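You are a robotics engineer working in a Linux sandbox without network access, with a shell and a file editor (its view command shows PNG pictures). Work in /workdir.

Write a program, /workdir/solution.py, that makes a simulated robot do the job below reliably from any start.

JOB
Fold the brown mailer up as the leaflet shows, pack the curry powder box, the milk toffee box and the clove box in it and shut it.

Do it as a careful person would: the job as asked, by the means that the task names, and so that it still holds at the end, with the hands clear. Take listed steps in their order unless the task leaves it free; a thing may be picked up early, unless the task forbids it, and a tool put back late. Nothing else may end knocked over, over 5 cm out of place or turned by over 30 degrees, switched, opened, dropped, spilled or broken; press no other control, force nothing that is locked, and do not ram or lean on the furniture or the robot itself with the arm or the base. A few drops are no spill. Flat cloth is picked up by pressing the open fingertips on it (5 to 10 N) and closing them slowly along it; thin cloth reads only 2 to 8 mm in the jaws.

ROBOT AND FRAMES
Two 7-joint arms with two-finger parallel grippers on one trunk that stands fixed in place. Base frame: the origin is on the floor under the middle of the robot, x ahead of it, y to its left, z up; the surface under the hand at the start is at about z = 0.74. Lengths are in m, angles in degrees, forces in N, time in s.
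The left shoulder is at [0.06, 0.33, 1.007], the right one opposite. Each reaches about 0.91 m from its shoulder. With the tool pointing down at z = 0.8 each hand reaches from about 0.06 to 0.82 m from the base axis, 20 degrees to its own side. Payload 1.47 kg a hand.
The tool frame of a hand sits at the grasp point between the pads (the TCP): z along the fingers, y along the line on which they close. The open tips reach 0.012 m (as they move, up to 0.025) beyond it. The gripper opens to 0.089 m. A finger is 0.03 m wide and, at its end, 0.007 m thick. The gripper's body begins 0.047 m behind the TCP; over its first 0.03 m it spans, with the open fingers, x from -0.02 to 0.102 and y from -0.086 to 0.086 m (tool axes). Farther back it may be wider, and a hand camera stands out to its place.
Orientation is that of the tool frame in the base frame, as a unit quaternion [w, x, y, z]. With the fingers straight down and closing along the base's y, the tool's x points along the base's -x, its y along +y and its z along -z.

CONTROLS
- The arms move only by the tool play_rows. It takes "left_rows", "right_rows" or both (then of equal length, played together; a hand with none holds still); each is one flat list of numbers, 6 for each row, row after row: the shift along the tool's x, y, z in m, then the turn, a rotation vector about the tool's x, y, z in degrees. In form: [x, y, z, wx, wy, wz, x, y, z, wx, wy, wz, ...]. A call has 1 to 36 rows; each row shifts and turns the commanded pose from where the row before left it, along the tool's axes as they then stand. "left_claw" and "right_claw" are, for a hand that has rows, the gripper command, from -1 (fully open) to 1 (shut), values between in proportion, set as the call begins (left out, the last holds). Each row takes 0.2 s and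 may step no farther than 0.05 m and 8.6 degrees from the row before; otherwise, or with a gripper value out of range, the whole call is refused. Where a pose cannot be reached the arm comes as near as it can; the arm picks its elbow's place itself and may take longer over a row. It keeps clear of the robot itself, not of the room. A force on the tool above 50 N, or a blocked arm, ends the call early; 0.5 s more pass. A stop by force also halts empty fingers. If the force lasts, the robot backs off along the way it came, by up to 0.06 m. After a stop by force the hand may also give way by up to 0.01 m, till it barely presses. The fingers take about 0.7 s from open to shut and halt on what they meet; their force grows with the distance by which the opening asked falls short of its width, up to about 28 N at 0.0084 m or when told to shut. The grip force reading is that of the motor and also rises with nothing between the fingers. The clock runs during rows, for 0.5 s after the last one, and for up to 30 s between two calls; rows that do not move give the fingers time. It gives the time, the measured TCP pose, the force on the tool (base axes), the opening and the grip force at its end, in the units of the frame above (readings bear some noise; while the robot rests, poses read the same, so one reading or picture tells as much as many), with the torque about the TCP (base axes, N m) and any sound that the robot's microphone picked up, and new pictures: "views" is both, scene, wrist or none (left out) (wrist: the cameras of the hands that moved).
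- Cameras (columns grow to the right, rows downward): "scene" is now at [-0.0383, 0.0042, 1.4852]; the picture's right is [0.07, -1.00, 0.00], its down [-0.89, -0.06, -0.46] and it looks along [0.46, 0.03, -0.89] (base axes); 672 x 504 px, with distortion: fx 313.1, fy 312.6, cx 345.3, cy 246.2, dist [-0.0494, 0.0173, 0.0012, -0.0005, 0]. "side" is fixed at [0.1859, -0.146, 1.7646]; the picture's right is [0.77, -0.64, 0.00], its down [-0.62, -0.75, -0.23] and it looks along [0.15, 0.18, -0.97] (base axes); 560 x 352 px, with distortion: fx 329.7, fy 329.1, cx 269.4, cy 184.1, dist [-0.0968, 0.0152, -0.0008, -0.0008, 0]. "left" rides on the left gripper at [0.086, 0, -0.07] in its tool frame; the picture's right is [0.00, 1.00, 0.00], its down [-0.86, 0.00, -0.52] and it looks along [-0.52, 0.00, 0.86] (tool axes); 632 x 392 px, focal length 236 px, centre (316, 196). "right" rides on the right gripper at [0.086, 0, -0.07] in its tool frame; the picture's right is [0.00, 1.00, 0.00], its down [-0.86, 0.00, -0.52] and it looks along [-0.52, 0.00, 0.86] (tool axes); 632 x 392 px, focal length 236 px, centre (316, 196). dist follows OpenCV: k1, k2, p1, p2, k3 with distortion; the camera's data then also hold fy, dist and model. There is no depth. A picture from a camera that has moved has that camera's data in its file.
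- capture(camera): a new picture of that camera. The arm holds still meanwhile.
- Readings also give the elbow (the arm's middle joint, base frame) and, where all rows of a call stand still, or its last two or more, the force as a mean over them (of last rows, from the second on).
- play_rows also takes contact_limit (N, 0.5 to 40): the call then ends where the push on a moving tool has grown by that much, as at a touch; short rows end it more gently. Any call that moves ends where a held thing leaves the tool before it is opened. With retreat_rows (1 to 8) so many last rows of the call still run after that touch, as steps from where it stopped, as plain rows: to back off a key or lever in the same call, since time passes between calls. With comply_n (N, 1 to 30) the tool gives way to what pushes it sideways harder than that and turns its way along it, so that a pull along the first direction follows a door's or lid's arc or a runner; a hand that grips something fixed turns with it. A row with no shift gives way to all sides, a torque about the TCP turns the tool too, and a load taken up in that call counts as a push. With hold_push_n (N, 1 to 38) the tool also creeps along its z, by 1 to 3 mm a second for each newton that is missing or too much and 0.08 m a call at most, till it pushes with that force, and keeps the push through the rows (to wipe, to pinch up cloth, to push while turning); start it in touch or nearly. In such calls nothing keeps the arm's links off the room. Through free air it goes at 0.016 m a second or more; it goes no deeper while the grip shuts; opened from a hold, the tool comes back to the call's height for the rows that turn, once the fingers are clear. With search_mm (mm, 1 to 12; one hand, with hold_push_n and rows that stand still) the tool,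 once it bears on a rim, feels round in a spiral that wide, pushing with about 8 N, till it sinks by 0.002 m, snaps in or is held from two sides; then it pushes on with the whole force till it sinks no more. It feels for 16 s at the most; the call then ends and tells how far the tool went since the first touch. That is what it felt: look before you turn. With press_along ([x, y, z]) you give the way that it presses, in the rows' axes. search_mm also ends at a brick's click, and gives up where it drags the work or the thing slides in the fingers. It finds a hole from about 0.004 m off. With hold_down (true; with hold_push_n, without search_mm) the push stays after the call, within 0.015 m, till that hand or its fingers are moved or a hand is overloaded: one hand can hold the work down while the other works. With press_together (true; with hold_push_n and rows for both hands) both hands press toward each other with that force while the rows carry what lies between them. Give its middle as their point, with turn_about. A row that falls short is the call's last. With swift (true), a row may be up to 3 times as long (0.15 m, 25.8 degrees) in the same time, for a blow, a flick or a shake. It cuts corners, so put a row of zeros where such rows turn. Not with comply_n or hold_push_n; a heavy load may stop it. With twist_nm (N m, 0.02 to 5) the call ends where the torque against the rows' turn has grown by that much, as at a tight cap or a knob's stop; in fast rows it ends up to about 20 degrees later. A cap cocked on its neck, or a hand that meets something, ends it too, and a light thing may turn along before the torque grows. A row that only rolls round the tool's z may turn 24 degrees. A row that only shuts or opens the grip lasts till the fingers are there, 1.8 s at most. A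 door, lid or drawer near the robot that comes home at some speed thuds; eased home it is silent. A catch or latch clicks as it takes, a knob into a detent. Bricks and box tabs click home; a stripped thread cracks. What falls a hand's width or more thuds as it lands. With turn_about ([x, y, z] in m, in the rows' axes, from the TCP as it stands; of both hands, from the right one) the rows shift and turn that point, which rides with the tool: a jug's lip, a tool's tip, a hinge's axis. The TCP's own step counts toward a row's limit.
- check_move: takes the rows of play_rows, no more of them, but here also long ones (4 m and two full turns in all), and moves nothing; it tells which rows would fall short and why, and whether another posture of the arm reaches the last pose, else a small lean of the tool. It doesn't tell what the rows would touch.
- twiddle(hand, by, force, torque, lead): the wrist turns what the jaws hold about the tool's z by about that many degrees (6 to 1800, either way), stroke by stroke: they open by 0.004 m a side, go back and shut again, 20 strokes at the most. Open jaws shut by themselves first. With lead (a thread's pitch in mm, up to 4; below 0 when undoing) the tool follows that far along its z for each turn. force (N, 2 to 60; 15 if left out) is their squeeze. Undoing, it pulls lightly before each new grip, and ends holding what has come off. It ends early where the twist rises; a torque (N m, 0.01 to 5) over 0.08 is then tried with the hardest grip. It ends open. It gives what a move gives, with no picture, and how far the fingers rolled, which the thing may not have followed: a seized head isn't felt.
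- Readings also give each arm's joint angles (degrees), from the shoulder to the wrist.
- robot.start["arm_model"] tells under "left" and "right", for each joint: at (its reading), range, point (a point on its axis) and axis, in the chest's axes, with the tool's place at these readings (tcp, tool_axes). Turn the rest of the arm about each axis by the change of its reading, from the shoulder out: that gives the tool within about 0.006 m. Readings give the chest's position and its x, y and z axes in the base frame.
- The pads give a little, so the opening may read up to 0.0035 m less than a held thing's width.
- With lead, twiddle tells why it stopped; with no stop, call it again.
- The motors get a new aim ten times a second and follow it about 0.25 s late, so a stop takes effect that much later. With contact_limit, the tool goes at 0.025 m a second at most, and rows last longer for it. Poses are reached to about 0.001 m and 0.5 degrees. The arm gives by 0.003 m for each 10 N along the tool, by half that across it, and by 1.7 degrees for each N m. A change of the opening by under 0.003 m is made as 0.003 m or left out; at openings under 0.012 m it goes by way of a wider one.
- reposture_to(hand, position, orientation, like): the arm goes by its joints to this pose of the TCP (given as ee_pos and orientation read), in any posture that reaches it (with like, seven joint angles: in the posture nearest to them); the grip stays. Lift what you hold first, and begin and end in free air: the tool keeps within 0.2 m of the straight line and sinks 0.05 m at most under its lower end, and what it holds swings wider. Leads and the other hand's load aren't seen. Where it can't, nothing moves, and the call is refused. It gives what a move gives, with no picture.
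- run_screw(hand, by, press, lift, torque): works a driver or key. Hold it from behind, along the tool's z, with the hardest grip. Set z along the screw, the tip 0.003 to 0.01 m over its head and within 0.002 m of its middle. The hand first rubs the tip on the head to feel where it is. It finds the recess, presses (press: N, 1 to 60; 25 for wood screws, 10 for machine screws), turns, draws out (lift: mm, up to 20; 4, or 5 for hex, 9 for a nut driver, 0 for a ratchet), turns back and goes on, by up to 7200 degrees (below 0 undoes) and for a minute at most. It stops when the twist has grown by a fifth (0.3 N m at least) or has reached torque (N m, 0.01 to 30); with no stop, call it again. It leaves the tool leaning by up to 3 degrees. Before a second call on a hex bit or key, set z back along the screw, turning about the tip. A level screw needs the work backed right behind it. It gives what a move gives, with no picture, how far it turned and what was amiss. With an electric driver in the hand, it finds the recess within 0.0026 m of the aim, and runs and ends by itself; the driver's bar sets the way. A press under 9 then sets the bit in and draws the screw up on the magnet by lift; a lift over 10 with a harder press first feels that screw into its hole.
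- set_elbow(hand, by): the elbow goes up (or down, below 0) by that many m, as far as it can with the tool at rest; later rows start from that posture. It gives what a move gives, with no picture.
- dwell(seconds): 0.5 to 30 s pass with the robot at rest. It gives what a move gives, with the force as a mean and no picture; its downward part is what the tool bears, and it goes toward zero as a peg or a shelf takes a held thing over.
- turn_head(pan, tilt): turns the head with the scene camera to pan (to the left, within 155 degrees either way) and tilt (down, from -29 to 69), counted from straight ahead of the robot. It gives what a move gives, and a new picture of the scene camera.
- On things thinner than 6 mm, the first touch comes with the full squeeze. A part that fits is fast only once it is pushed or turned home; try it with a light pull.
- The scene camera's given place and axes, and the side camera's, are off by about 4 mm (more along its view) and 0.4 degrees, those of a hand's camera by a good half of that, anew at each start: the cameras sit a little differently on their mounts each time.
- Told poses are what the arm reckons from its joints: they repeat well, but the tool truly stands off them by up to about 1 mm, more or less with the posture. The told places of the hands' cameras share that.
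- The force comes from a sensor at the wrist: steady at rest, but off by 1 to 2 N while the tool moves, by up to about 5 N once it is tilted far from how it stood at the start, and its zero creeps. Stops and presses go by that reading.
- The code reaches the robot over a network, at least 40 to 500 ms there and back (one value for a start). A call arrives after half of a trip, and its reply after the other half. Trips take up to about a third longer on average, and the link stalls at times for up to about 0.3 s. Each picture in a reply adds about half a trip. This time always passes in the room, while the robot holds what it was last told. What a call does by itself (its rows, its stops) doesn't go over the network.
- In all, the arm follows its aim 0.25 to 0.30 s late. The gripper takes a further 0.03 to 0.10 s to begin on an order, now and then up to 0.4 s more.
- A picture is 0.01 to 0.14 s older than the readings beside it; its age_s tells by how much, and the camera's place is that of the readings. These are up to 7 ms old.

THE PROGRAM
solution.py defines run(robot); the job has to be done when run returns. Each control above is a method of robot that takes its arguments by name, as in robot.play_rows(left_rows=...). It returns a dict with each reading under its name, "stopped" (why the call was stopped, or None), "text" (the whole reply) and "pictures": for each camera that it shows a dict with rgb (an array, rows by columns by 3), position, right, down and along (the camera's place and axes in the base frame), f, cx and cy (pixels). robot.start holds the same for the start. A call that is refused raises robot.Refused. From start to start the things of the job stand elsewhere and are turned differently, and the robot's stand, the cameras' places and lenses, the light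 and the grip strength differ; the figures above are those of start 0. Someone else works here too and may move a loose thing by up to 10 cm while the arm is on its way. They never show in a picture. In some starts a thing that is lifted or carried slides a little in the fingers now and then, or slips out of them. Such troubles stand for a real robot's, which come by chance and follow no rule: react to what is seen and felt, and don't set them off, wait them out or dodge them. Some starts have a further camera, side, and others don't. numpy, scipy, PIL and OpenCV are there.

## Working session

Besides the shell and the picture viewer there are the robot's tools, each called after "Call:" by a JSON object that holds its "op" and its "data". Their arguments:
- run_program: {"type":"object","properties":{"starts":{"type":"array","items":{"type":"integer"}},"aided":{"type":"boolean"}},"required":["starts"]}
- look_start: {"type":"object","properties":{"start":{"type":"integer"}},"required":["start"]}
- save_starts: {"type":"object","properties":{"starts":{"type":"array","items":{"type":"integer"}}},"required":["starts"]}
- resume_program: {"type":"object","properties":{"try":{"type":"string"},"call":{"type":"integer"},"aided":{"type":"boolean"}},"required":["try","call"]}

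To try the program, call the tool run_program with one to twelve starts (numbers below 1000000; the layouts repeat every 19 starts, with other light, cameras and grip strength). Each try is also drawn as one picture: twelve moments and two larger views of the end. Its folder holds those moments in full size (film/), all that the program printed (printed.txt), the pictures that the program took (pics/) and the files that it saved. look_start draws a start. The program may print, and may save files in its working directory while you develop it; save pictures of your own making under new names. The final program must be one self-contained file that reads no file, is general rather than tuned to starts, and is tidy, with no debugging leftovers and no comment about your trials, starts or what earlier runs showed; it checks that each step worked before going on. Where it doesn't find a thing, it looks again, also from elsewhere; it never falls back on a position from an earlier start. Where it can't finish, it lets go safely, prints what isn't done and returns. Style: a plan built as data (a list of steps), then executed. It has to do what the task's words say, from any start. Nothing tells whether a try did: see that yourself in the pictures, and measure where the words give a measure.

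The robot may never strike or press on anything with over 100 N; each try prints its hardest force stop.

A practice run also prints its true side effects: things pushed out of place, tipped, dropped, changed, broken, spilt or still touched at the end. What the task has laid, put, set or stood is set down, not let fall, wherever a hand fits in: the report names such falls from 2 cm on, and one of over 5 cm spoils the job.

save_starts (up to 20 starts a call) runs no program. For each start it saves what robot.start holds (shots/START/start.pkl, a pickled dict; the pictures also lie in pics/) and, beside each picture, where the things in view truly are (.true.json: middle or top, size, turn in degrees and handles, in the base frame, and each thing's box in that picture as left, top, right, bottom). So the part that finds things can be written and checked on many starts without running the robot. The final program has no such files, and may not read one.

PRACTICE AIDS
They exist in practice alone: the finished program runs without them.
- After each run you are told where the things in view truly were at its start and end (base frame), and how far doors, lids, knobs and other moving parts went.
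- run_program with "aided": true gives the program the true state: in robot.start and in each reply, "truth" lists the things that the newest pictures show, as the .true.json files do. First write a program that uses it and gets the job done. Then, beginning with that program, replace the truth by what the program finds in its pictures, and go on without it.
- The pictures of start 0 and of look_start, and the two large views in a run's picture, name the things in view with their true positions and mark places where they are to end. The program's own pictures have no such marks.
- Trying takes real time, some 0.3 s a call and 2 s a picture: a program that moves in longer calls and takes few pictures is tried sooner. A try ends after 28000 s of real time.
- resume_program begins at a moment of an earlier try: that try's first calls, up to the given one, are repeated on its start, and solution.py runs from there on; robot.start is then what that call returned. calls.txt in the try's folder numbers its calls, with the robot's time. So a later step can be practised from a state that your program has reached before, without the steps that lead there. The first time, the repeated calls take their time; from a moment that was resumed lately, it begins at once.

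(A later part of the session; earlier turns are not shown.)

```bash
cd /workdir; mkdir -p tools; cat > tools/mont.py <<'E'
import sys,cv2,numpy as np
def mont(ims,cols,labels=None):
    h=max(i.shape[0] for i in ims); w=max(i.shape[1] for i in ims)
    rows=(len(ims)+cols-1)//cols
    M=np.zeros((rows*h,cols*w,3),np.uint8)
    for k,i in enumerate(ims):
        i=i.copy()
        if labels: cv2.putText(i,str(labels[k]),(4,16),0,0.55,(0,255,255),2)
        M[k//cols*h:k//cols*h+i.shape[0],k%cols*w:k%cols*w+i.shape[1]]=i
    return M
if __name__=='__main__':
    out=sys.argv[1]; cols=int(sys.argv[2]); sc=float(sys.argv[3])
    fs=sys.argv[4:]
    ims=[cv2.resize(cv2.imread(f),None,fx=sc,fy=sc,interpolation=cv2.INTER_AREA if sc<1 else cv2.INTER_CUBIC) for f in fs]
    cv2.imwrite(out,mont(ims,cols,[f.split('/')[-1][:-4] for f in fs]))
E
python3 - <<'E'
import sys; sys.path.insert(0,'tools')
from mont import *
import pickle
ims=[]
for s in range(19):
    d=pickle.load(open(f'shots/{s}/start.pkl','rb'))
    ims.append(d['pictures']['scene']['rgb'][:380,:,::-1])
    print(s,d['left_ee_pos'],d['right_ee_pos'],d['chest position'],d['head pan, tilt'],list(d['pictures']),d['pictures']['scene']['position'],d['pictures']['scene']['f'])
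cv2.imwrite('pics/a.png',mont(ims[:9],3,range(9)))
cv2.imwrite('pics/b.png',mont(ims[9:],3,range(9,19)))
E
```

```text
0 [0.4252, 0.185, 1.0815] [0.5502, -0.3297, 0.9666] [0.0, 0.0001, 1.007] [3.7, 62.9] ['scene', 'right', 'left', 'side'] [-0.0383  0.0042  1.4852] 313.1
1 [0.4303, 0.1701, 1.0732] [0.5229, -0.2293, 0.9947] [-0.0001, 0.0001, 1.007] [10.4, 59.9] ['scene', 'right', 'left', 'side'] [-0.0357  0.0122  1.4886] 290.5
2 [0.526, 0.2763, 0.9882] [0.5492, -0.3302, 0.9875] [-0.0002, -0.0002, 1.0072] [17.7, 65.3] ['scene', 'right', 'left', 'side'] [-0.044   0.0184  1.4825] 334.5
3 [0.411, 0.2127, 1.0538] [0.4463, -0.1214, 1.0035] [-0.0001, -0.0, 1.007] [0.3, 61.6] ['scene', 'right', 'left', 'side'] [-3.6600e-02  4.0000e-04  1.4866e+00] 352.7
4 [0.4049, 0.2242, 1.0367] [0.4335, -0.1622, 1.0655] [0.0, 0.0, 1.007] [13.3, 58.9] ['scene', 'right', 'left', 'side'] [-0.0353  0.0157  1.4898] 286.7
5 [0.407, 0.2199, 1.0816] [0.4258, -0.1807, 1.0188] [-0.0, -0.0001, 1.007] [9.6, 59.3] ['scene', 'right', 'left', 'side'] [-0.0349  0.0113  1.4893] 299.0
6 [0.4568, 0.2796, 1.0013] [0.4445, -0.1294, 1.0554] [-0.0, -0.0, 1.0069] [18.0, 59.5] ['scene', 'right', 'left', 'side'] [-0.0374  0.021   1.4891] 283.0
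7 [0.4497, 0.1095, 0.9822] [0.3859, -0.2561, 1.0642] [0.0, 0.0002, 1.0071] [-5.1, 58.0] ['scene', 'right', 'left', 'side'] [-0.0327 -0.0063  1.4908] 338.1
8 [0.4344, 0.2383, 1.0063] [0.4407, -0.1403, 1.0549] [-0.0001, 0.0003, 1.0069] [3.7, 58.5] ['scene', 'right', 'left', 'side'] [-0.0331  0.0044  1.4903] 304.1
9 [0.42, 0.1922, 1.0647] [0.443, -0.1336, 1.0406] [-0.0, 0.0, 1.0069] [-1.7, 59.8] ['scene', 'right', 'left', 'side'] [-0.0346 -0.002   1.4887] 361.1
10 [0.4286, 0.1734, 1.0337] [0.5829, -0.276, 0.9783] [-0.0, 0.0001, 1.0071] [4.4, 58.6] ['scene', 'right', 'left', 'side'] [-0.0333  0.0053  1.4902] 268.3
11 [0.4007, 0.2312, 1.0626] [0.4353, -0.157, 1.0017] [0.0001, 0.0, 1.0071] [-1.1, 57.3] ['scene', 'right', 'left', 'side'] [-3.1700e-02 -1.4000e-03  1.4917e+00] 364.4
12 [0.4446, 0.1279, 1.0313] [0.4339, -0.2559, 1.0464] [0.0001, 0.0001, 1.007] [-9.0, 59.1] ['scene', 'right', 'left', 'side'] [-0.0346 -0.0107  1.4895] 306.1
13 [0.4071, 0.2208, 1.0268] [0.4389, -0.1472, 1.0347] [-0.0001, -0.0001, 1.0069] [14.5, 57.9] ['scene', 'right', 'left', 'side'] [-0.0346  0.0174  1.4909] 307.2
14 [0.4266, 0.3207, 1.0576] [0.4626, -0.0264, 1.0787] [0.0002, -0.0001, 1.007] [19.4, 60.4] ['scene', 'right', 'left', 'side'] [-0.039   0.0222  1.488 ] 314.8
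15 [0.3761, 0.1082, 1.0756] [0.4057, -0.2228, 1.054] [-0.0001, 0.0001, 1.0071] [2.0, 62.3] ['scene', 'right', 'left', 'side'] [-0.0375  0.0022  1.4858] 299.0
16 [0.4213, 0.1913, 1.0551] [0.4397, -0.1447, 1.0498] [-0.0002, -0.0001, 1.007] [12.7, 60.5] ['scene', 'right', 'left', 'side'] [-0.037   0.0146  1.4879] 280.9
17 [0.412, 0.2115, 1.0818] [0.6048, -0.2049, 0.9752] [-0.0001, 0.0001, 1.0069] [2.3, 54.4] ['scene', 'right', 'left', 'side'] [-0.0286  0.0029  1.4954] 267.4
18 [0.3894, 0.2494, 1.0738] [0.4447, -0.1299, 0.9913] [-0.0001, -0.0, 1.007] [9.6, 59.2] ['scene', 'right', 'left', 'side'] [-0.0348  0.0114  1.4894] 363.3
```

View /workdir/pics/a.png

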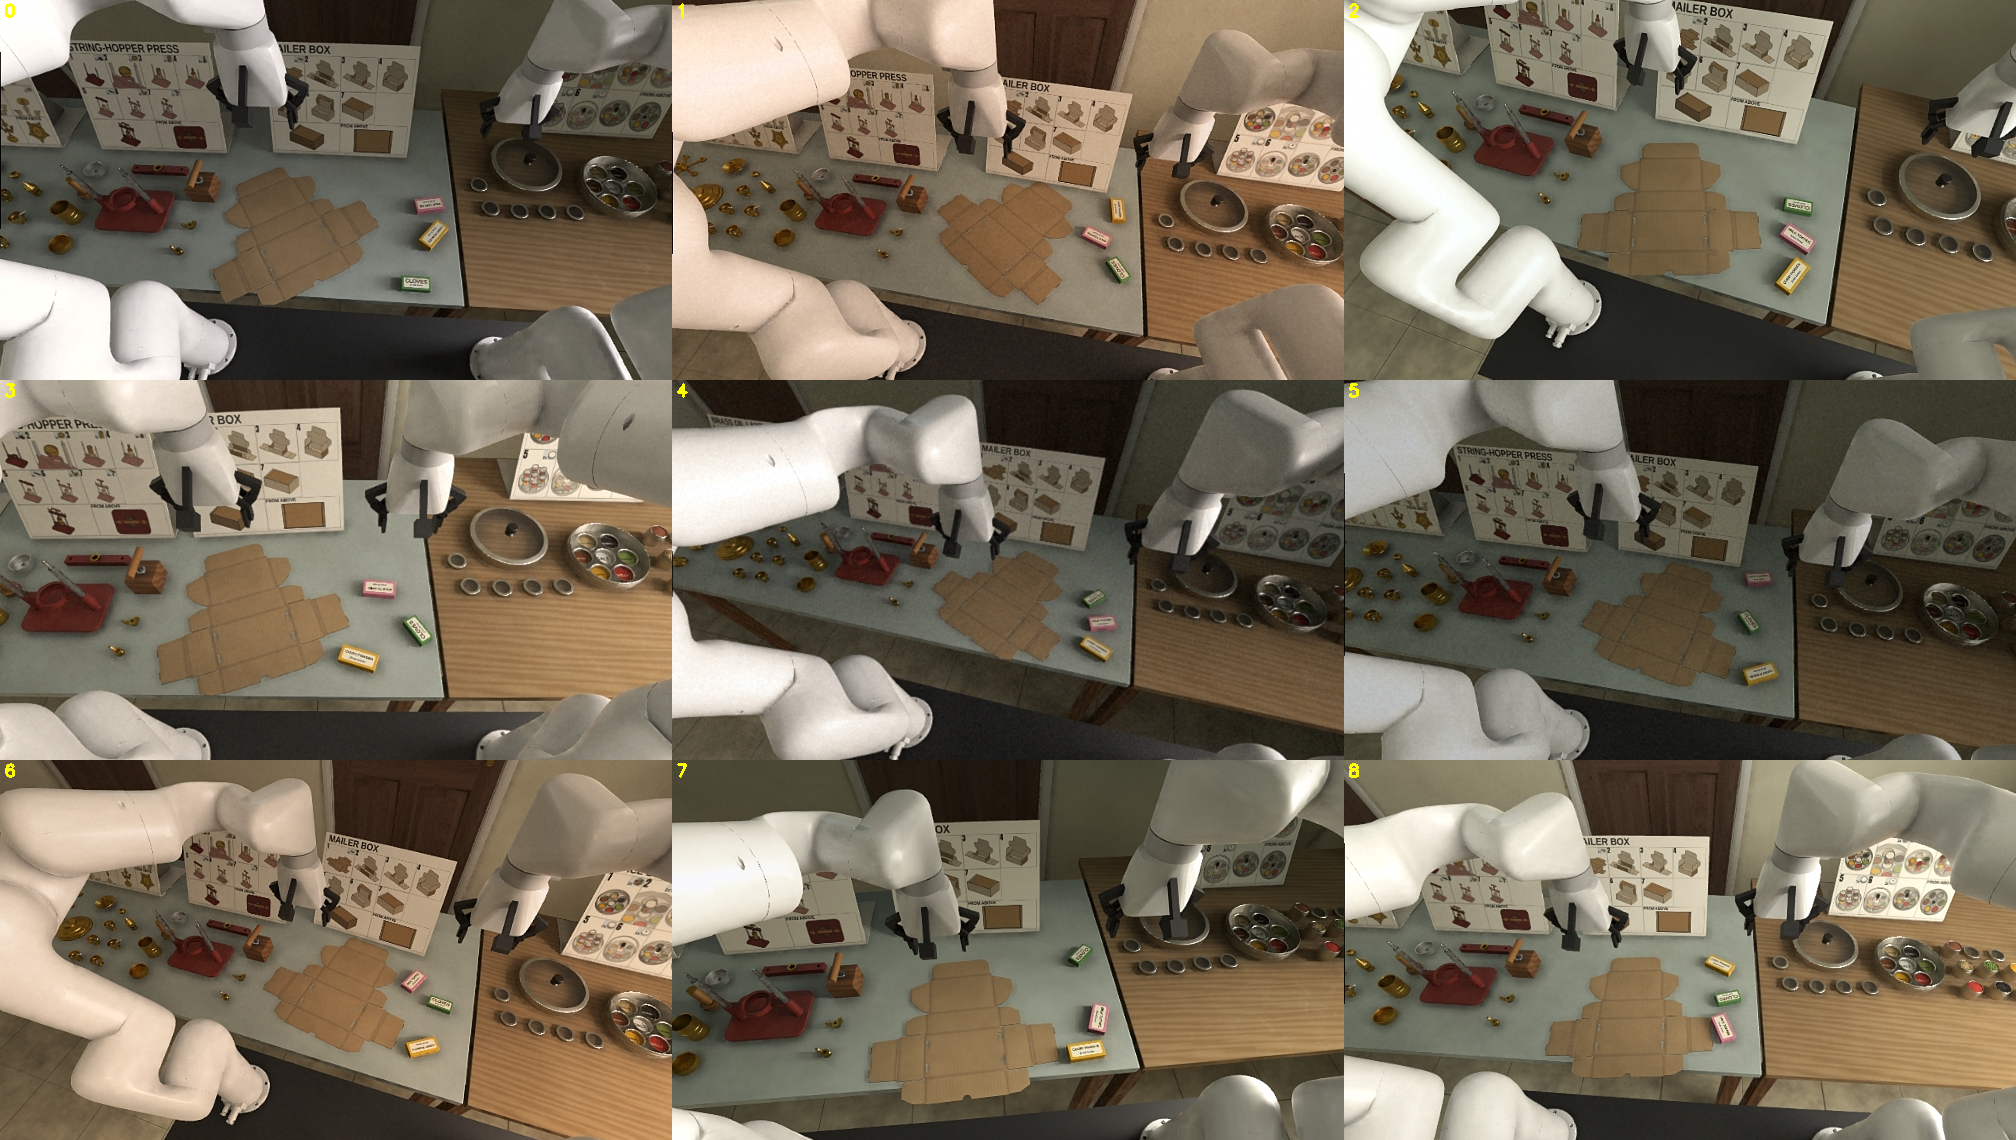

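View /workdir/pics/b.png

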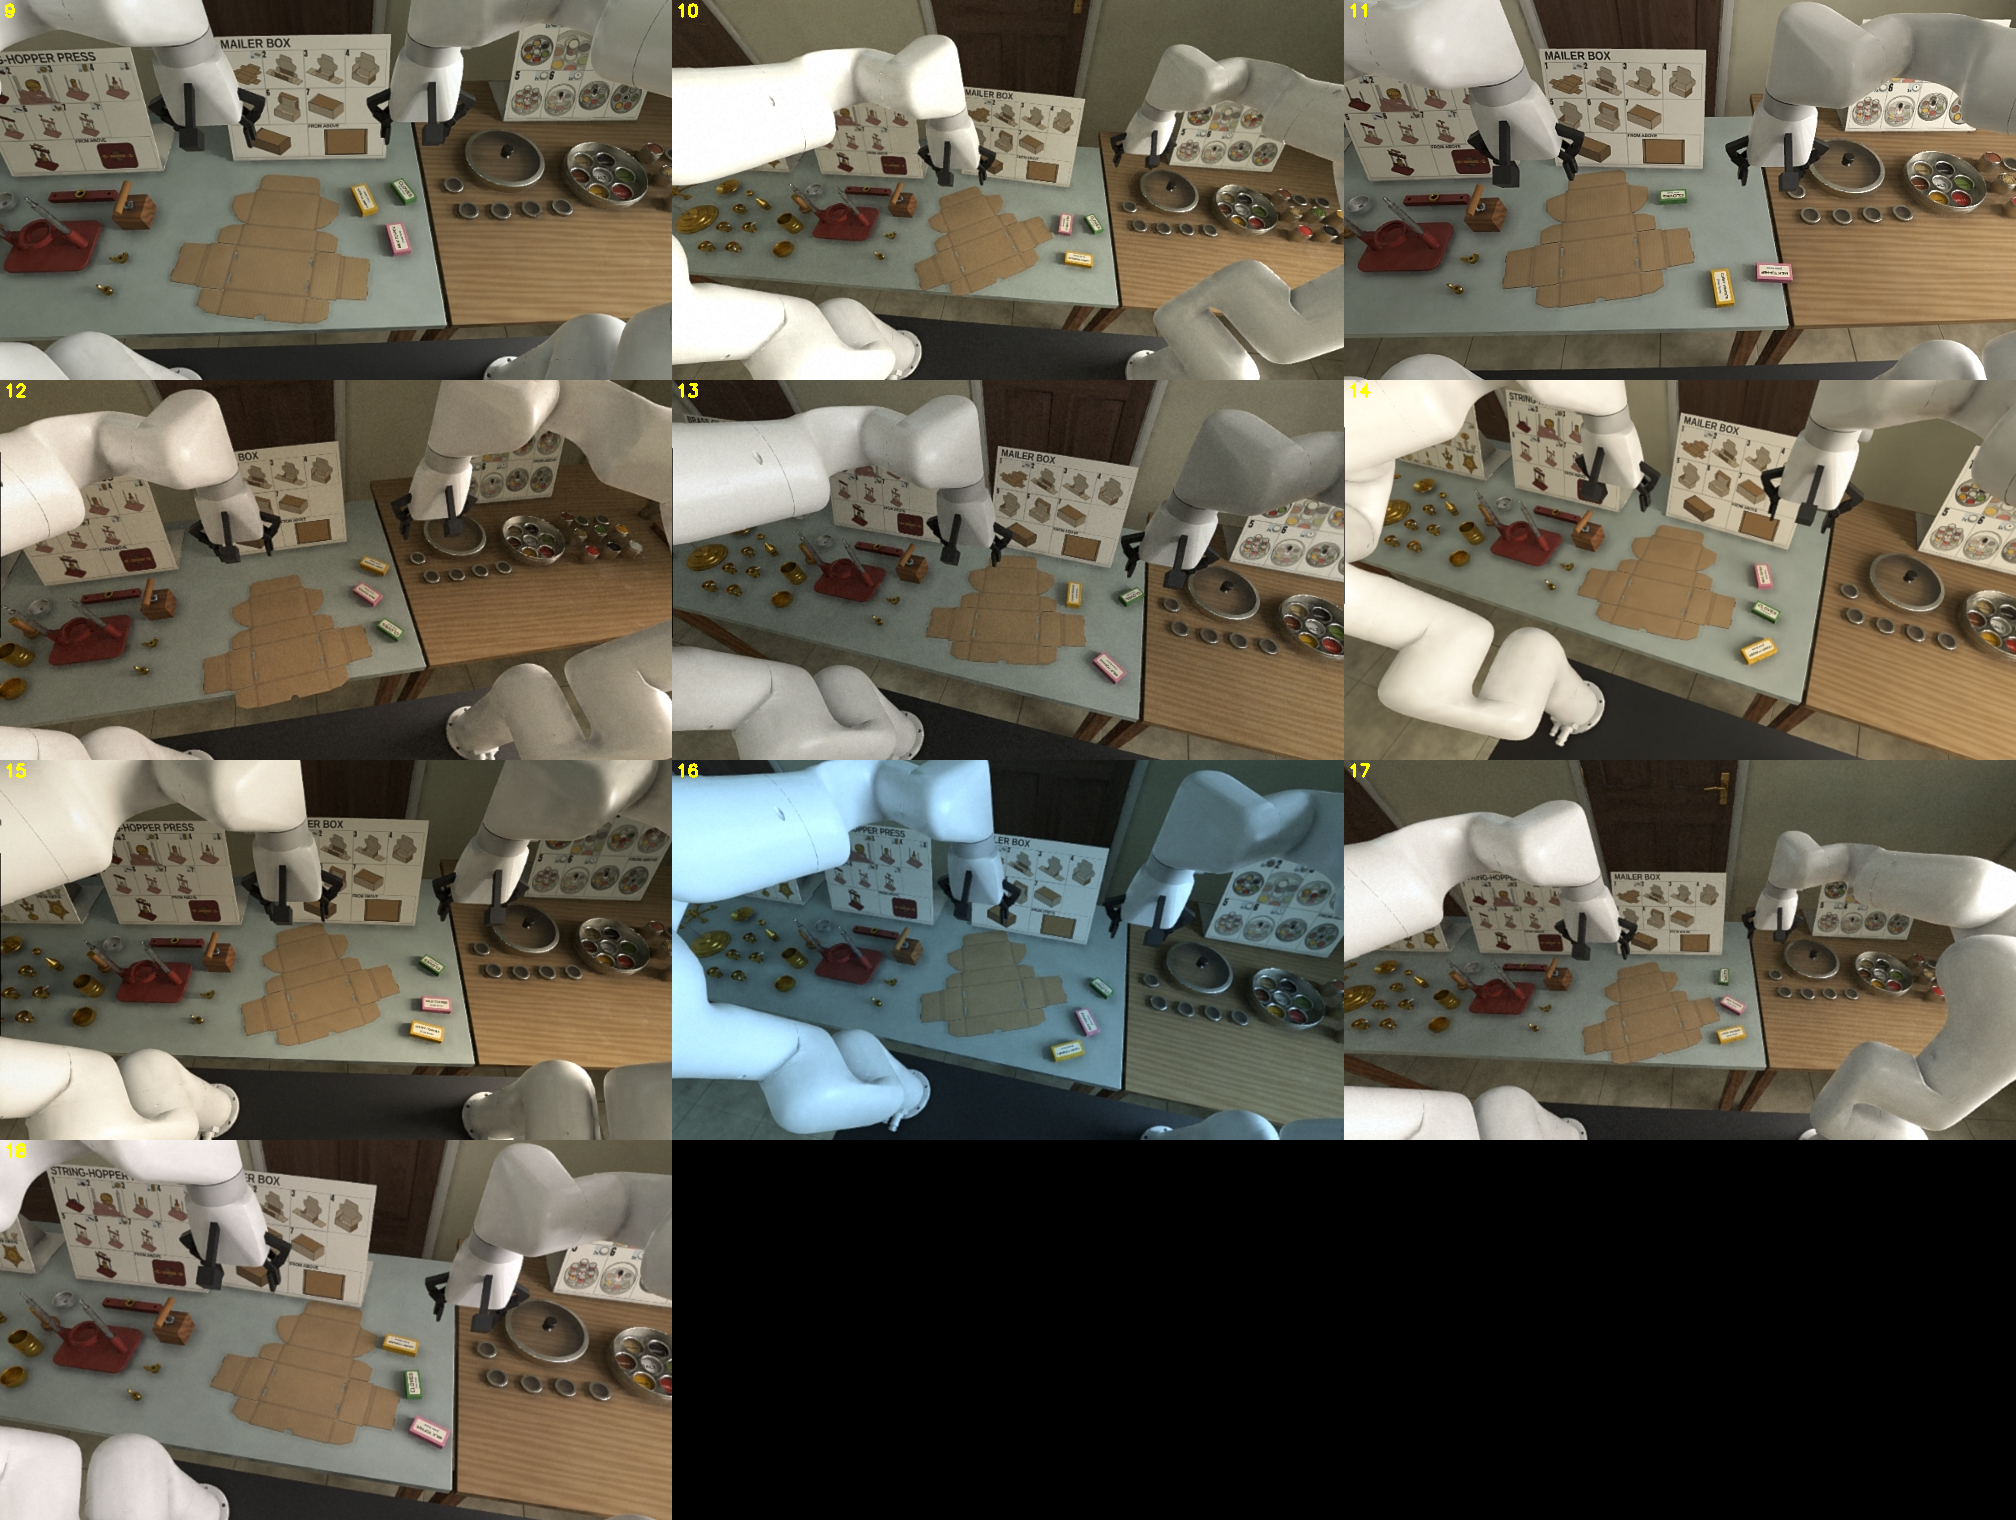

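```bash
cd /workdir; cat > tools/geo.py <<'E'
import json,glob,numpy as np,collections
acc=collections.defaultdict(list)
def truth(s):
    seen={}
    for f in glob.glob(f'shots/{s}/pics/*.true.json'):
        for t in json.load(open(f))['things']:
            seen[t['name']]=t
    return seen
if __name__=='__main__':
  names=collections.Counter()
  for s in range(19):
    seen=truth(s)
    names.update(seen.keys())
    m=seen['brown mailer']; c=np.array(m['centre']); 
    ax=[np.array(t['axis']) for n,t in seen.items() if 'back wall' in n]
    a=np.radians(m['yaw'])
    X=np.array([np.cos(a),np.sin(a),0]); Y=np.array([-np.sin(a),np.cos(a),0])
    print(s,m['centre'],m['yaw']+90,[ (n[:5],seen[n]['centre'][:2],seen[n]['yaw']) for n in('curry powder box','milk toffee box','clove box') if n in seen])
    for n,t in seen.items():
        if 'mailer' in n and 'pivot' in t:
            f=lambda p:[(np.array(p)-c)@X,(np.array(p)-c)@Y]
            acc[n].append(f(t['centre'])+f(t['pivot'])+(f(t['handles'][0]) if 'handles' in t else [0,0])+[np.array(t['axis'])@X,np.array(t['axis'])@Y]+t['shut_open'])
  for n in sorted(acc): 
    a=np.array(acc[n]); print(f'{n:32s}',len(a),np.round(a.mean(0)[:6]*1000,1),np.round(a.mean(0)[6:],2))
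  print(names)
E
python3 tools/geo.py
```

```text
0 [0.329, 0.158, 0.741] 33.0 [('curry', [0.385, -0.202], 142.0), ('milk ', [0.482, -0.196], 102.0), ('clove', [0.242, -0.149], -91.0)]
1 [0.395, 0.163, 0.741] -35.0 [('curry', [0.577, -0.196], -175.0), ('milk ', [0.464, -0.135], 69.0), ('clove', [0.366, -0.2], 35.0)]
2 [0.31, 0.188, 0.741] 18.0 [('curry', [0.281, -0.125], -23.0), ('milk ', [0.381, -0.119], -111.0), ('clove', [0.472, -0.105], 95.0)]
3 [0.341, 0.214, 0.741] 20.0 [('curry', [0.281, -0.033], -108.0), ('milk ', [0.473, -0.087], 85.0), ('clove', [0.355, -0.175], 33.0)]
4 [0.438, 0.212, 0.741] -23.0 [('curry', [0.377, -0.115], -113.0), ('milk ', [0.469, -0.125], -71.0), ('clove', [0.556, -0.093], 137.0)]
5 [0.365, 0.168, 0.741] -12.0 [('curry', [0.295, -0.126], 116.0), ('milk ', [0.62, -0.108], -75.0), ('clove', [0.452, -0.088], -144.0)]
6 [0.373, 0.201, 0.741] -10.0 [('curry', [0.313, -0.089], 121.0), ('milk ', [0.53, -0.024], -25.0), ('clove', [0.469, -0.117], -96.0)]
7 [0.323, 0.092, 0.741] 2.0 [('curry', [0.294, -0.196], -86.0), ('milk ', [0.381, -0.247], 159.0), ('clove', [0.592, -0.241], 134.0)]
8 [0.331, 0.185, 0.741] 6.0 [('curry', [0.589, -0.056], -118.0), ('milk ', [0.369, -0.068], -158.0), ('clove', [0.468, -0.082], 108.0)]
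9 [0.337, 0.163, 0.741] -8.0 [('curry', [0.524, -0.062], 18.0), ('milk ', [0.406, -0.136], 9.0), ('clove', [0.547, -0.166], -154.0)]
10 [0.397, 0.142, 0.741] 30.0 [('curry', [0.383, -0.155], 84.0), ('milk ', [0.517, -0.117], 173.0), ('clove', [0.527, -0.213], -154.0)]
11 [0.427, 0.208, 0.741] 8.0 [('curry', [0.334, -0.08], -175.0), ('milk ', [0.37, -0.202], 85.0), ('clove', [0.605, 0.03], 93.0)]
12 [0.327, 0.093, 0.741] 5.0 [('curry', [0.603, -0.201], 54.0), ('milk ', [0.497, -0.158], 41.0), ('clove', [0.366, -0.199], 42.0)]
13 [0.424, 0.164, 0.741] 10.0 [('curry', [0.578, -0.007], 5.0), ('milk ', [0.361, -0.134], 53.0), ('clove', [0.615, -0.179], 134.0)]
14 [0.416, 0.275, 0.741] 5.0 [('curry', [0.339, -0.041], 134.0), ('milk ', [0.583, 0.002], 22.0), ('clove', [0.463, -0.034], -103.0)]
15 [0.377, 0.09, 0.741] 20.0 [('curry', [0.277, -0.199], -104.0), ('milk ', [0.361, -0.233], -93.0), ('clove', [0.497, -0.236], 50.0)]
16 [0.393, 0.182, 0.741] 22.0 [('curry', [0.267, -0.065], 118.0), ('milk ', [0.37, -0.109], 32.0), ('clove', [0.499, -0.144], 53.0)]
17 [0.432, 0.142, 0.741] 19.0 [('curry', [0.397, -0.117], -73.0), ('milk ', [0.516, -0.129], -123.0), ('clove', [0.647, -0.103], 175.0)]
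18 [0.381, 0.183, 0.741] -6.0 [('curry', [0.543, -0.032], 82.0), ('milk ', [0.314, -0.115], 70.0), ('clove', [0.432, -0.071], 10.0)]
brown mailer back wall           17 [-0.  87.3  0.  56.6  0.   0. ] [ 1. -0. 90.  0.]
brown mailer front wall          12 [ -0.  -86.7  -0.1 -56.4   0.    0. ] [-1.  0. 90.  0.]
brown mailer left back ear       18 [-117.4   85.6  -92.4   87.8 -136.9   81.8] [ 0.  1. 90.  0.]
brown mailer left front ear      8 [-117.2  -85.5  -92.2  -87.8 -136.9  -81.8] [ 0.  1. 90.  0.]
brown mailer left inner wall     4 [-193.6    0.3 -163.6    0.3 -215.9    0.3] [ 0.  1. 90.  0.]
brown mailer left lid wing       8 [-107.1  173.   -84.7  170.5 -128.7  184.4] [-0.  1. 90.  0.]
brown mailer left outer wall     16 [-1.265e+02 -1.000e-01 -9.570e+01 -1.000e-01  0.000e+00  0.000e+00] [-0.  1. 90.  0.]
brown mailer left wall top       15 [-1.603e+02 -1.000e-01 -1.566e+02 -0.000e+00  0.000e+00  0.000e+00] [-0.  1. 90.  0.]
brown mailer lid                 11 [1.000e-01 1.724e+02 0.000e+00 1.174e+02 0.000e+00 0.000e+00] [ 1.  0. 90.  0.]
brown mailer right back ear      12 [117.6  85.9  92.4  87.8 136.9  81.9] [-0. -1. 90.  0.]
brown mailer right front ear     3 [117.4 -85.6  92.5 -88.  136.9 -81.9] [-1.e-02 -1.e+00  9.e+01  0.e+00]
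brown mailer right inner wall    11 [1.936e+02 0.000e+00 1.637e+02 2.000e-01 2.157e+02 0.000e+00] [-0. -1. 90.  0.]
brown mailer right lid wing      10 [106.6 173.4  84.1 171.2 128.  185. ] [ 0. -1. 90.  0.]
brown mailer right outer wall    13 [126.5   0.   96.   -0.    0.    0. ] [-0. -1. 90.  0.]
brown mailer right wall top      10 [160.5   0.3 156.8   0.3   0.    0. ] [-0. -1. 90.  0.]
brown mailer tuck flap           5 [ -0.8 254.   -0.8 227.   -1.  273.2] [ 1.  0. 90.  0.]
Counter({'brown mailer': 19, 'curry powder box': 19, 'brown mailer inside': 19, 'milk toffee box': 19, 'clove box': 19, 'brown mailer left back ear': 18, 'brown mailer back wall': 17, 'brown mailer left outer wall': 16, 'brown mailer left wall top': 15, 'brown mailer right outer wall': 13, 'cup lid': 12, 'brown mailer right back ear': 12, 'brown mailer front wall': 12, 'brown mailer lid': 11, 'brown mailer right inner wall': 11, 'brown mailer right lid wing': 10, 'brown mailer right wall top': 10, 'brown mailer left front ear': 8, 'brown mailer left lid wing': 8, 'brown mailer tuck flap': 5, 'brown mailer left inner wall': 4, 'box cover': 3, 'brown mailer right front ear': 3, 'press spindle': 2, 'spindle holder': 1})
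```

```bash
cd /workdir; mkdir -p dev; cat > dev/lib0.py <<'E'
import numpy as np, cv2, pickle
from scipy.spatial.transform import Rotation as Rot, Slerp

def unit(v):
    v=np.asarray(v,float); return v/np.linalg.norm(v)
def frame(z,x):
    z=unit(z); x=np.asarray(x,float); x=unit(x-z*(x@z)); return np.column_stack([x,np.cross(z,x),z])
def qmat(q): return Rot.from_quat([q[1],q[2],q[3],q[0]]).as_matrix()
DOWN=frame([0,0,-1],[-1,0,0])
def rz(a): return Rot.from_euler('z',a,degrees=True).as_matrix()
def rot(ax,a): return Rot.from_rotvec(unit(ax)*np.radians(a)).as_matrix()

class Bot:
    def __init__(s,robot):
        s.r=robot; s.last=robot.start; s.cmd={}
        for h in('left','right'): s.sync(h)
    def meas(s,h): return np.array(s.last[h+'_ee_pos']),qmat(s.last[h+'_orientation'])
    def sync(s,h): s.cmd[h]=s.meas(h)
    def rows(s,h,poses):
        p,R=s.cmd[h]; out=[]
        for q,Q in poses:
            out.append(list(R.T@(q-p))+list(np.degrees(Rot.from_matrix(R.T@Q).as_rotvec())))
            p,R=q,Q
        return out
    def line(s,a,b,step=0.04,ang=8.0):
        n=max(1,int(np.ceil(max(np.linalg.norm(b[0]-a[0])/step,np.degrees(Rot.from_matrix(a[1].T@b[1]).magnitude())/ang))))
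        sl=Slerp([0,1],Rot.from_matrix([a[1],b[1]]))
        return [(a[0]+(b[0]-a[0])*k/n,sl(k/n).as_matrix()) for k in range(1,n+1)]
    def go(s,h,p,R=None,step=0.04,claw=None,**kw):
        R=s.cmd[h][1] if R is None else R
        path=s.line(s.cmd[h],(np.array(p,float),R),step)
        for i in range(0,len(path),36):
            part=path[i:i+36]
            a={h+'_rows':[float(x) for r in s.rows(h,part) for x in r]}
            if claw is not None: a[h+'_claw']=claw
            s.last=s.r.play_rows(**a,**kw); s.cmd[h]=part[-1]
            if s.last['stopped']: print('STOP',s.last['stopped']); s.sync(h); break
        m=s.meas(h)
        print(h,'t',s.last['t'],'err',np.round((m[0]-np.array(p))*1000,1),round(np.degrees(Rot.from_matrix(m[1].T@R).magnitude()),1),'F',s.last[h+'_contact_force'],'gap',s.last[h+'_finger_gap'],s.last[h+'_joint angles'])
        return s.last
E
cat > dev/e1.py <<'E'
def run(robot):
    b=Bot(robot)
    print(robot.start['truth'])
    b.go('left',[0.40,0.40,1.05],DOWN)
    b.go('right',[0.45,-0.3,1.05],DOWN)
    r=robot.capture(camera='scene'); print(r['text'])
    b.go('left',[0.62,0.16,0.93],rot([0,1,0],-35)@DOWN,views='both')
    print(b.last['text'])
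    b.go('left',[0.64,0.06,0.93],rot([0,1,0],-35)@DOWN,views='wrist')
    b.go('left',[0.42,0.16,0.95],rot([0,1,0],31)@DOWN,views='wrist')
    b.go('left',[0.35,0.16,0.87],rot([0,1,0],31)@DOWN,views='wrist')
    b.go('left',[0.25,0.14,0.87],rot([0,1,0],31)@DOWN,views='wrist')
    b.go('left',[0.40,0.14,0.90],DOWN,claw=1,views='wrist')
    b.go('right',[0.40,-0.02,0.90],rz(90)@rot([0,1,0],-50)@DOWN,views='both')
    b.go('left',[0.40,0.14,0.90],rz(-90)@DOWN,views='both')
    robot.capture(camera='right')
    b.go('left',[0.40,0.14,0.90],claw=-1);b.go('left',[0.40,0.14,0.90],claw=-1)
    robot.capture(camera='right')
E
cat dev/lib0.py dev/e1.py > solution.py
```

```text
(no output)
```

Call:
{"op": "run_program", "data": {"starts": [9], "aided": true}}

```text
start 9: the program ran to its end; ended at 28 s after 15 calls; force stops 0; side effects: none; picture: runs/002_start9/film.png
truly, at the start (base frame, m): brown mailer middle [0.337, 0.163, 0.741], turned -98.0 degrees; curry powder box middle [0.524, -0.062, 0.75], turned 18.0 degrees; brown mailer inside top [0.341, 0.162, 0.743], turned -98.0 degrees; milk toffee box middle [0.406, -0.136, 0.749], turned 9.0 degrees; clove box middle [0.547, -0.166, 0.749], turned -154.0 degrees; brown mailer back wall middle [0.423, 0.151, 0.741], turned to -0.0 degrees (shut 90.0, open 0.0); brown mailer left back ear middle [0.438, 0.267, 0.741], turned to 0.0 degrees (shut 90.0, open 0.0); brown mailer lid middle [0.508, 0.139, 0.741], turned to -0.0 degrees (shut 90.0, open 0.0); brown mailer left lid wing middle [0.523, 0.245, 0.741], turned to 0.0 degrees (shut 90.0, open 0.0); brown mailer left outer wall middle [0.354, 0.288, 0.741], turned to -0.0 degrees (shut 90.0, open 0.0); brown mailer right inner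 wall middle [0.311, -0.029, 0.741], turned to 0.0 degrees (shut 90.0, open 0.0); brown mailer right back ear middle [0.406, 0.035, 0.741], turned to 0.0 degrees (shut 90.0, open 0.0); brown mailer right lid wing middle [0.494, 0.033, 0.741], turned to 0.0 degrees (shut 90.0, open 0.0); cup lid middle [0.485, -0.322, 0.746], turned 90.0 degrees; brown mailer right wall top middle [0.315, 0.004, 0.741], turned to 0.0 degrees (shut 90.0, open 0.0); brown mailer left wall top middle [0.358, 0.321, 0.741], turned to 0.0 degrees (shut 90.0, open 0.0)
truly, at the end (base frame, m): brown mailer middle [0.337, 0.163, 0.741], turned -98.0 degrees; curry powder box middle [0.524, -0.062, 0.75], turned 18.0 degrees; brown mailer inside top [0.341, 0.162, 0.743], turned -98.0 degrees; milk toffee box middle [0.406, -0.136, 0.749], turned 9.0 degrees; clove box middle [0.547, -0.166, 0.749], turned -154.0 degrees; brown mailer back wall middle [0.423, 0.151, 0.741], turned to -0.0 degrees (shut 90.0, open 0.0); brown mailer right back ear middle [0.406, 0.035, 0.741], turned to 0.0 degrees (shut 90.0, open 0.0); brown mailer lid middle [0.508, 0.139, 0.741], turned to -0.0 degrees (shut 90.0, open 0.0); brown mailer right outer wall middle [0.32, 0.037, 0.741], turned to -0.0 degrees (shut 90.0, open 0.0); brown mailer left back ear middle [0.438, 0.267, 0.741], turned to 0.0 degrees (shut 90.0, open 0.0); brown mailer right lid wing middle [0.494, 0.033, 0.741], turned to 0.0 degrees (shut 90.0, open 0.0); brown mailer right inner wall middle [0.311, -0.029, 0.741], turned to 0.0 degrees (shut 90.0, open 0.0); brown mailer front wall middle [0.251, 0.174, 0.741], turned to 0.0 degrees (shut 90.0, open 0.0); brown mailer right wall top middle [0.315, 0.004, 0.741], turned to 0.0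 degrees (shut 90.0, open 0.0); brown mailer left outer wall middle [0.354, 0.288, 0.741], turned to -0.0 degrees (shut 90.0, open 0.0); brown mailer left lid wing middle [0.523, 0.245, 0.741], turned to 0.0 degrees (shut 90.0, open 0.0)
truly, parts that move: brown mailer back wall turns from 90 (shut) to 0 (open) degrees: -0 at the start, -0 to -0 on the way, -0 at the end; brown mailer left back ear turns from 90 (shut) to 0 (open) degrees: 0 at the start, 0 to 0 on the way, 0 at the end; brown mailer lid turns from 90 (shut) to 0 (open) degrees: -0 at the start, -0 to -0 on the way, -0 at the end; brown mailer left lid wing turns from 90 (shut) to 0 (open) degrees: 0 at the start, 0 to 0 on the way, 0 at the end; brown mailer left outer wall turns from 90 (shut) to 0 (open) degrees: -0 at the start, -0 to -0 on the way, -0 at the end; brown mailer right inner wall turns from 90 (shut) to 0 (open) degrees: 0 at the start, 0 to 0 on the way, 0 at the end; brown mailer right back ear turns from 90 (shut) to 0 (open) degrees: 0 at the start, 0 to 0 on the way, 0 at the end; brown mailer right lid wing turns from 90 (shut) to 0 (open) degrees: 0 at the start, 0 to 0 on the way, 0 at the end
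'turns', 'axis': [-0.99, 0.13, 0.0], 'pivot': [0.316, 0.007, 0.741], 'now': 0.0, 'shut_open': [90.0, 0.0]}, {'name': 'brown mailer left wall top', 'centre': [0.358, 0.321, 0.741], 'moves': 'turns', 'axis': [0.99, -0.13, 0.0], 'pivot': [0.358, 0.318, 0.741], 'now': 0.0, 'shut_open': [90.0, 0.0]}]
left t 1.9 err [ 0.1  0.2 -0.2] 0.3 F [0.0, 0.1, 0.3] gap 0.0889 [32.2, -32.4, -33.8, 127.4, -17.5, 80.9, -174.6]
right t 3.7 err [-0.5  0.3 -0.1] 0.3 F [0.1, 0.2, 0.0] gap 0.0889 [45.7, -21.5, -34.6, 120.5, -12.2, 77.8, -164.6]
taken
left t 6.9 err [-0.2 -1.1 -0.1] 0.2 F [0.5, 0.1, -0.3] gap 0.0889 [46.5, 9.7, -30.2, 127.0, -25.2, 12.4, -138.9]
t: 6.9
left_ee_pos: [0.6198, 0.1589, 0.9299]
left_orientation: [0.3, 0.001, 0.954, -0.001]
left_contact_force: [0.5, 0.1, -0.3]
left_moment: [-0.03, 0.03, 0.0]
left_finger_gap: 0.0889
left_finger_force: 0.1
left_joint angles: [46.5, 9.7, -30.2, 127.0, -25.2, 12.4, -138.9]
left_elbow: [0.1441, 0.28, 1.2878]
right_ee_pos: [0.4495, -0.3, 1.0495]
right_orientation: [0.0, 0.0, 1.0, 0.001]
right_contact_force: [0.3, -0.5, 0.0]
right_moment: [0.07, 0.04, 0.0]
right_finger_gap: 0.0889
right_finger_force: 0.1
right_joint angles: [45.6, -21.5, -34.6, 120.6, -12.3, 77.7, -164.4]
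right_elbow: [0.0342, -0.399, 1.2948]
left joints allow a turn about the tool's z of: [40.0, -360.0]
chest position: [-0.0, 0.0, 1.0069]
chest axes: [[1.0, -0.0001, 0.0], [0.0001, 1.0, 0.0], [0.0, 0.0, 1.0]]
head pan, tilt: [-1.7, 59.8]
left t 8.6 err [-0.1  0.4  0.2] 0.1 F [0.7, 0.6, 0.0] gap 0.0889 [50.3, 19.7, -25.2, 112.7, -23.2, 19.6, -131.5]
left t 11.5 err [-0.1 -0.3  0.3] 0.3 F [-0.2, 0.0, 0.7] gap 0.0889 [32.3, 11.4, -14.2, 105.6, 11.8, 92.9, -164.9]
left t 13.1 err [-1.1 -0.5  0.1] 0.1 F [-0.4, -0.2, 1.0] gap 0.0889 [34.3, 5.4, -11.7, 127.2, 12.6, 77.0, -163.9]
left t 14.6 err [-0.5 -1.1  0.2] 0.2 F [-0.3, -0.3, 0.6] gap 0.0889 [44.2, -9.4, -11.9, 144.1, 14.9, 72.2, -155.1]
left t 16.5 err [-0.6 -0.8  0.1] 0.4 F [0.1, 0.3, -0.1] gap 0.0 [39.8, -10.3, -10.3, 139.5, -2.0, 50.8, -149.1]
right t 19.9 err [  8.7 -50.8  28.8] 19.1 F [-0.2, -1.0, 0.1] gap 0.0889 [113.7, -115.8, -73.9, 145.9, -88.9, 78.1, -175.3]
left t 23.7 err [-0.8 -1.3 -0.4] 7.0 F [0.0, 0.2, 0.3] gap 0.0 [141.8, -113.0, -55.6, 131.6, -86.1, 130.1, -175.4]
left t 26.0 err [-0.7 -0.9  0.1] 7.0 F [0.1, 0.1, 0.2] gap 0.0889 [141.8, -112.9, -55.6, 131.5, -86.0, 130.1, -175.4]
left t 27.0 err [-0.7 -0.9  0.1] 7.0 F [0.2, 0.0, 0.4] gap 0.0889 [141.8, -112.9, -55.6, 131.5, -86.0, 130.1, -175.4]
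```

```bash
cd /workdir; ls -R runs/002_start9; cat runs/002_start9/calls.txt | cut -c1-200; cd runs/002_start9/pics; python3 ../../../tools/mont.py /workdir/pics/a.png 2 1.5 $(ls *left.png | sed -n 1,6p)
```

```text
runs/002_start9:
calls.txt
film
film.png
pics
printed.txt
solution.py

runs/002_start9/film:
00_0s.png
01_4s.png
02_4s.png
03_7s.png
04_7s.png
05_13s.png
06_13s.png
07_20s.png
08_20s.png
09_24s.png
10_24s.png
11_28s.png

runs/002_start9/pics:
000_left.json
000_left.png
000_right.json
000_right.png
000_scene.json
000_scene.png
000_side.json
000_side.png
003_scene.json
003_scene.png
004_left.json
004_left.png
004_scene.json
004_scene.png
005_left.json
005_left.png
006_left.json
006_left.png
007_left.json
007_left.png
009_left.json
009_left.png
010_left.json
010_left.png
011_right.json
011_right.png
011_scene.json
011_scene.png
012_left.json
012_left.png
012_scene.json
012_scene.png
013_right.json
013_right.png
016_right.json
016_right.png
1 1.9 s play_rows
2 3.7 s play_rows
3 4.0 s capture
4 6.9 s play_rows
5 8.6 s play_rows
6 11.5 s play_rows
7 13.1 s play_rows
8 14.6 s play_rows
9 16.5 s play_rows
10 19.9 s play_rows
11 23.7 s play_rows
12 24.3 s capture
13 26.0 s play_rows
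14 27.0 s play_rows
15 27.2 s capture
```

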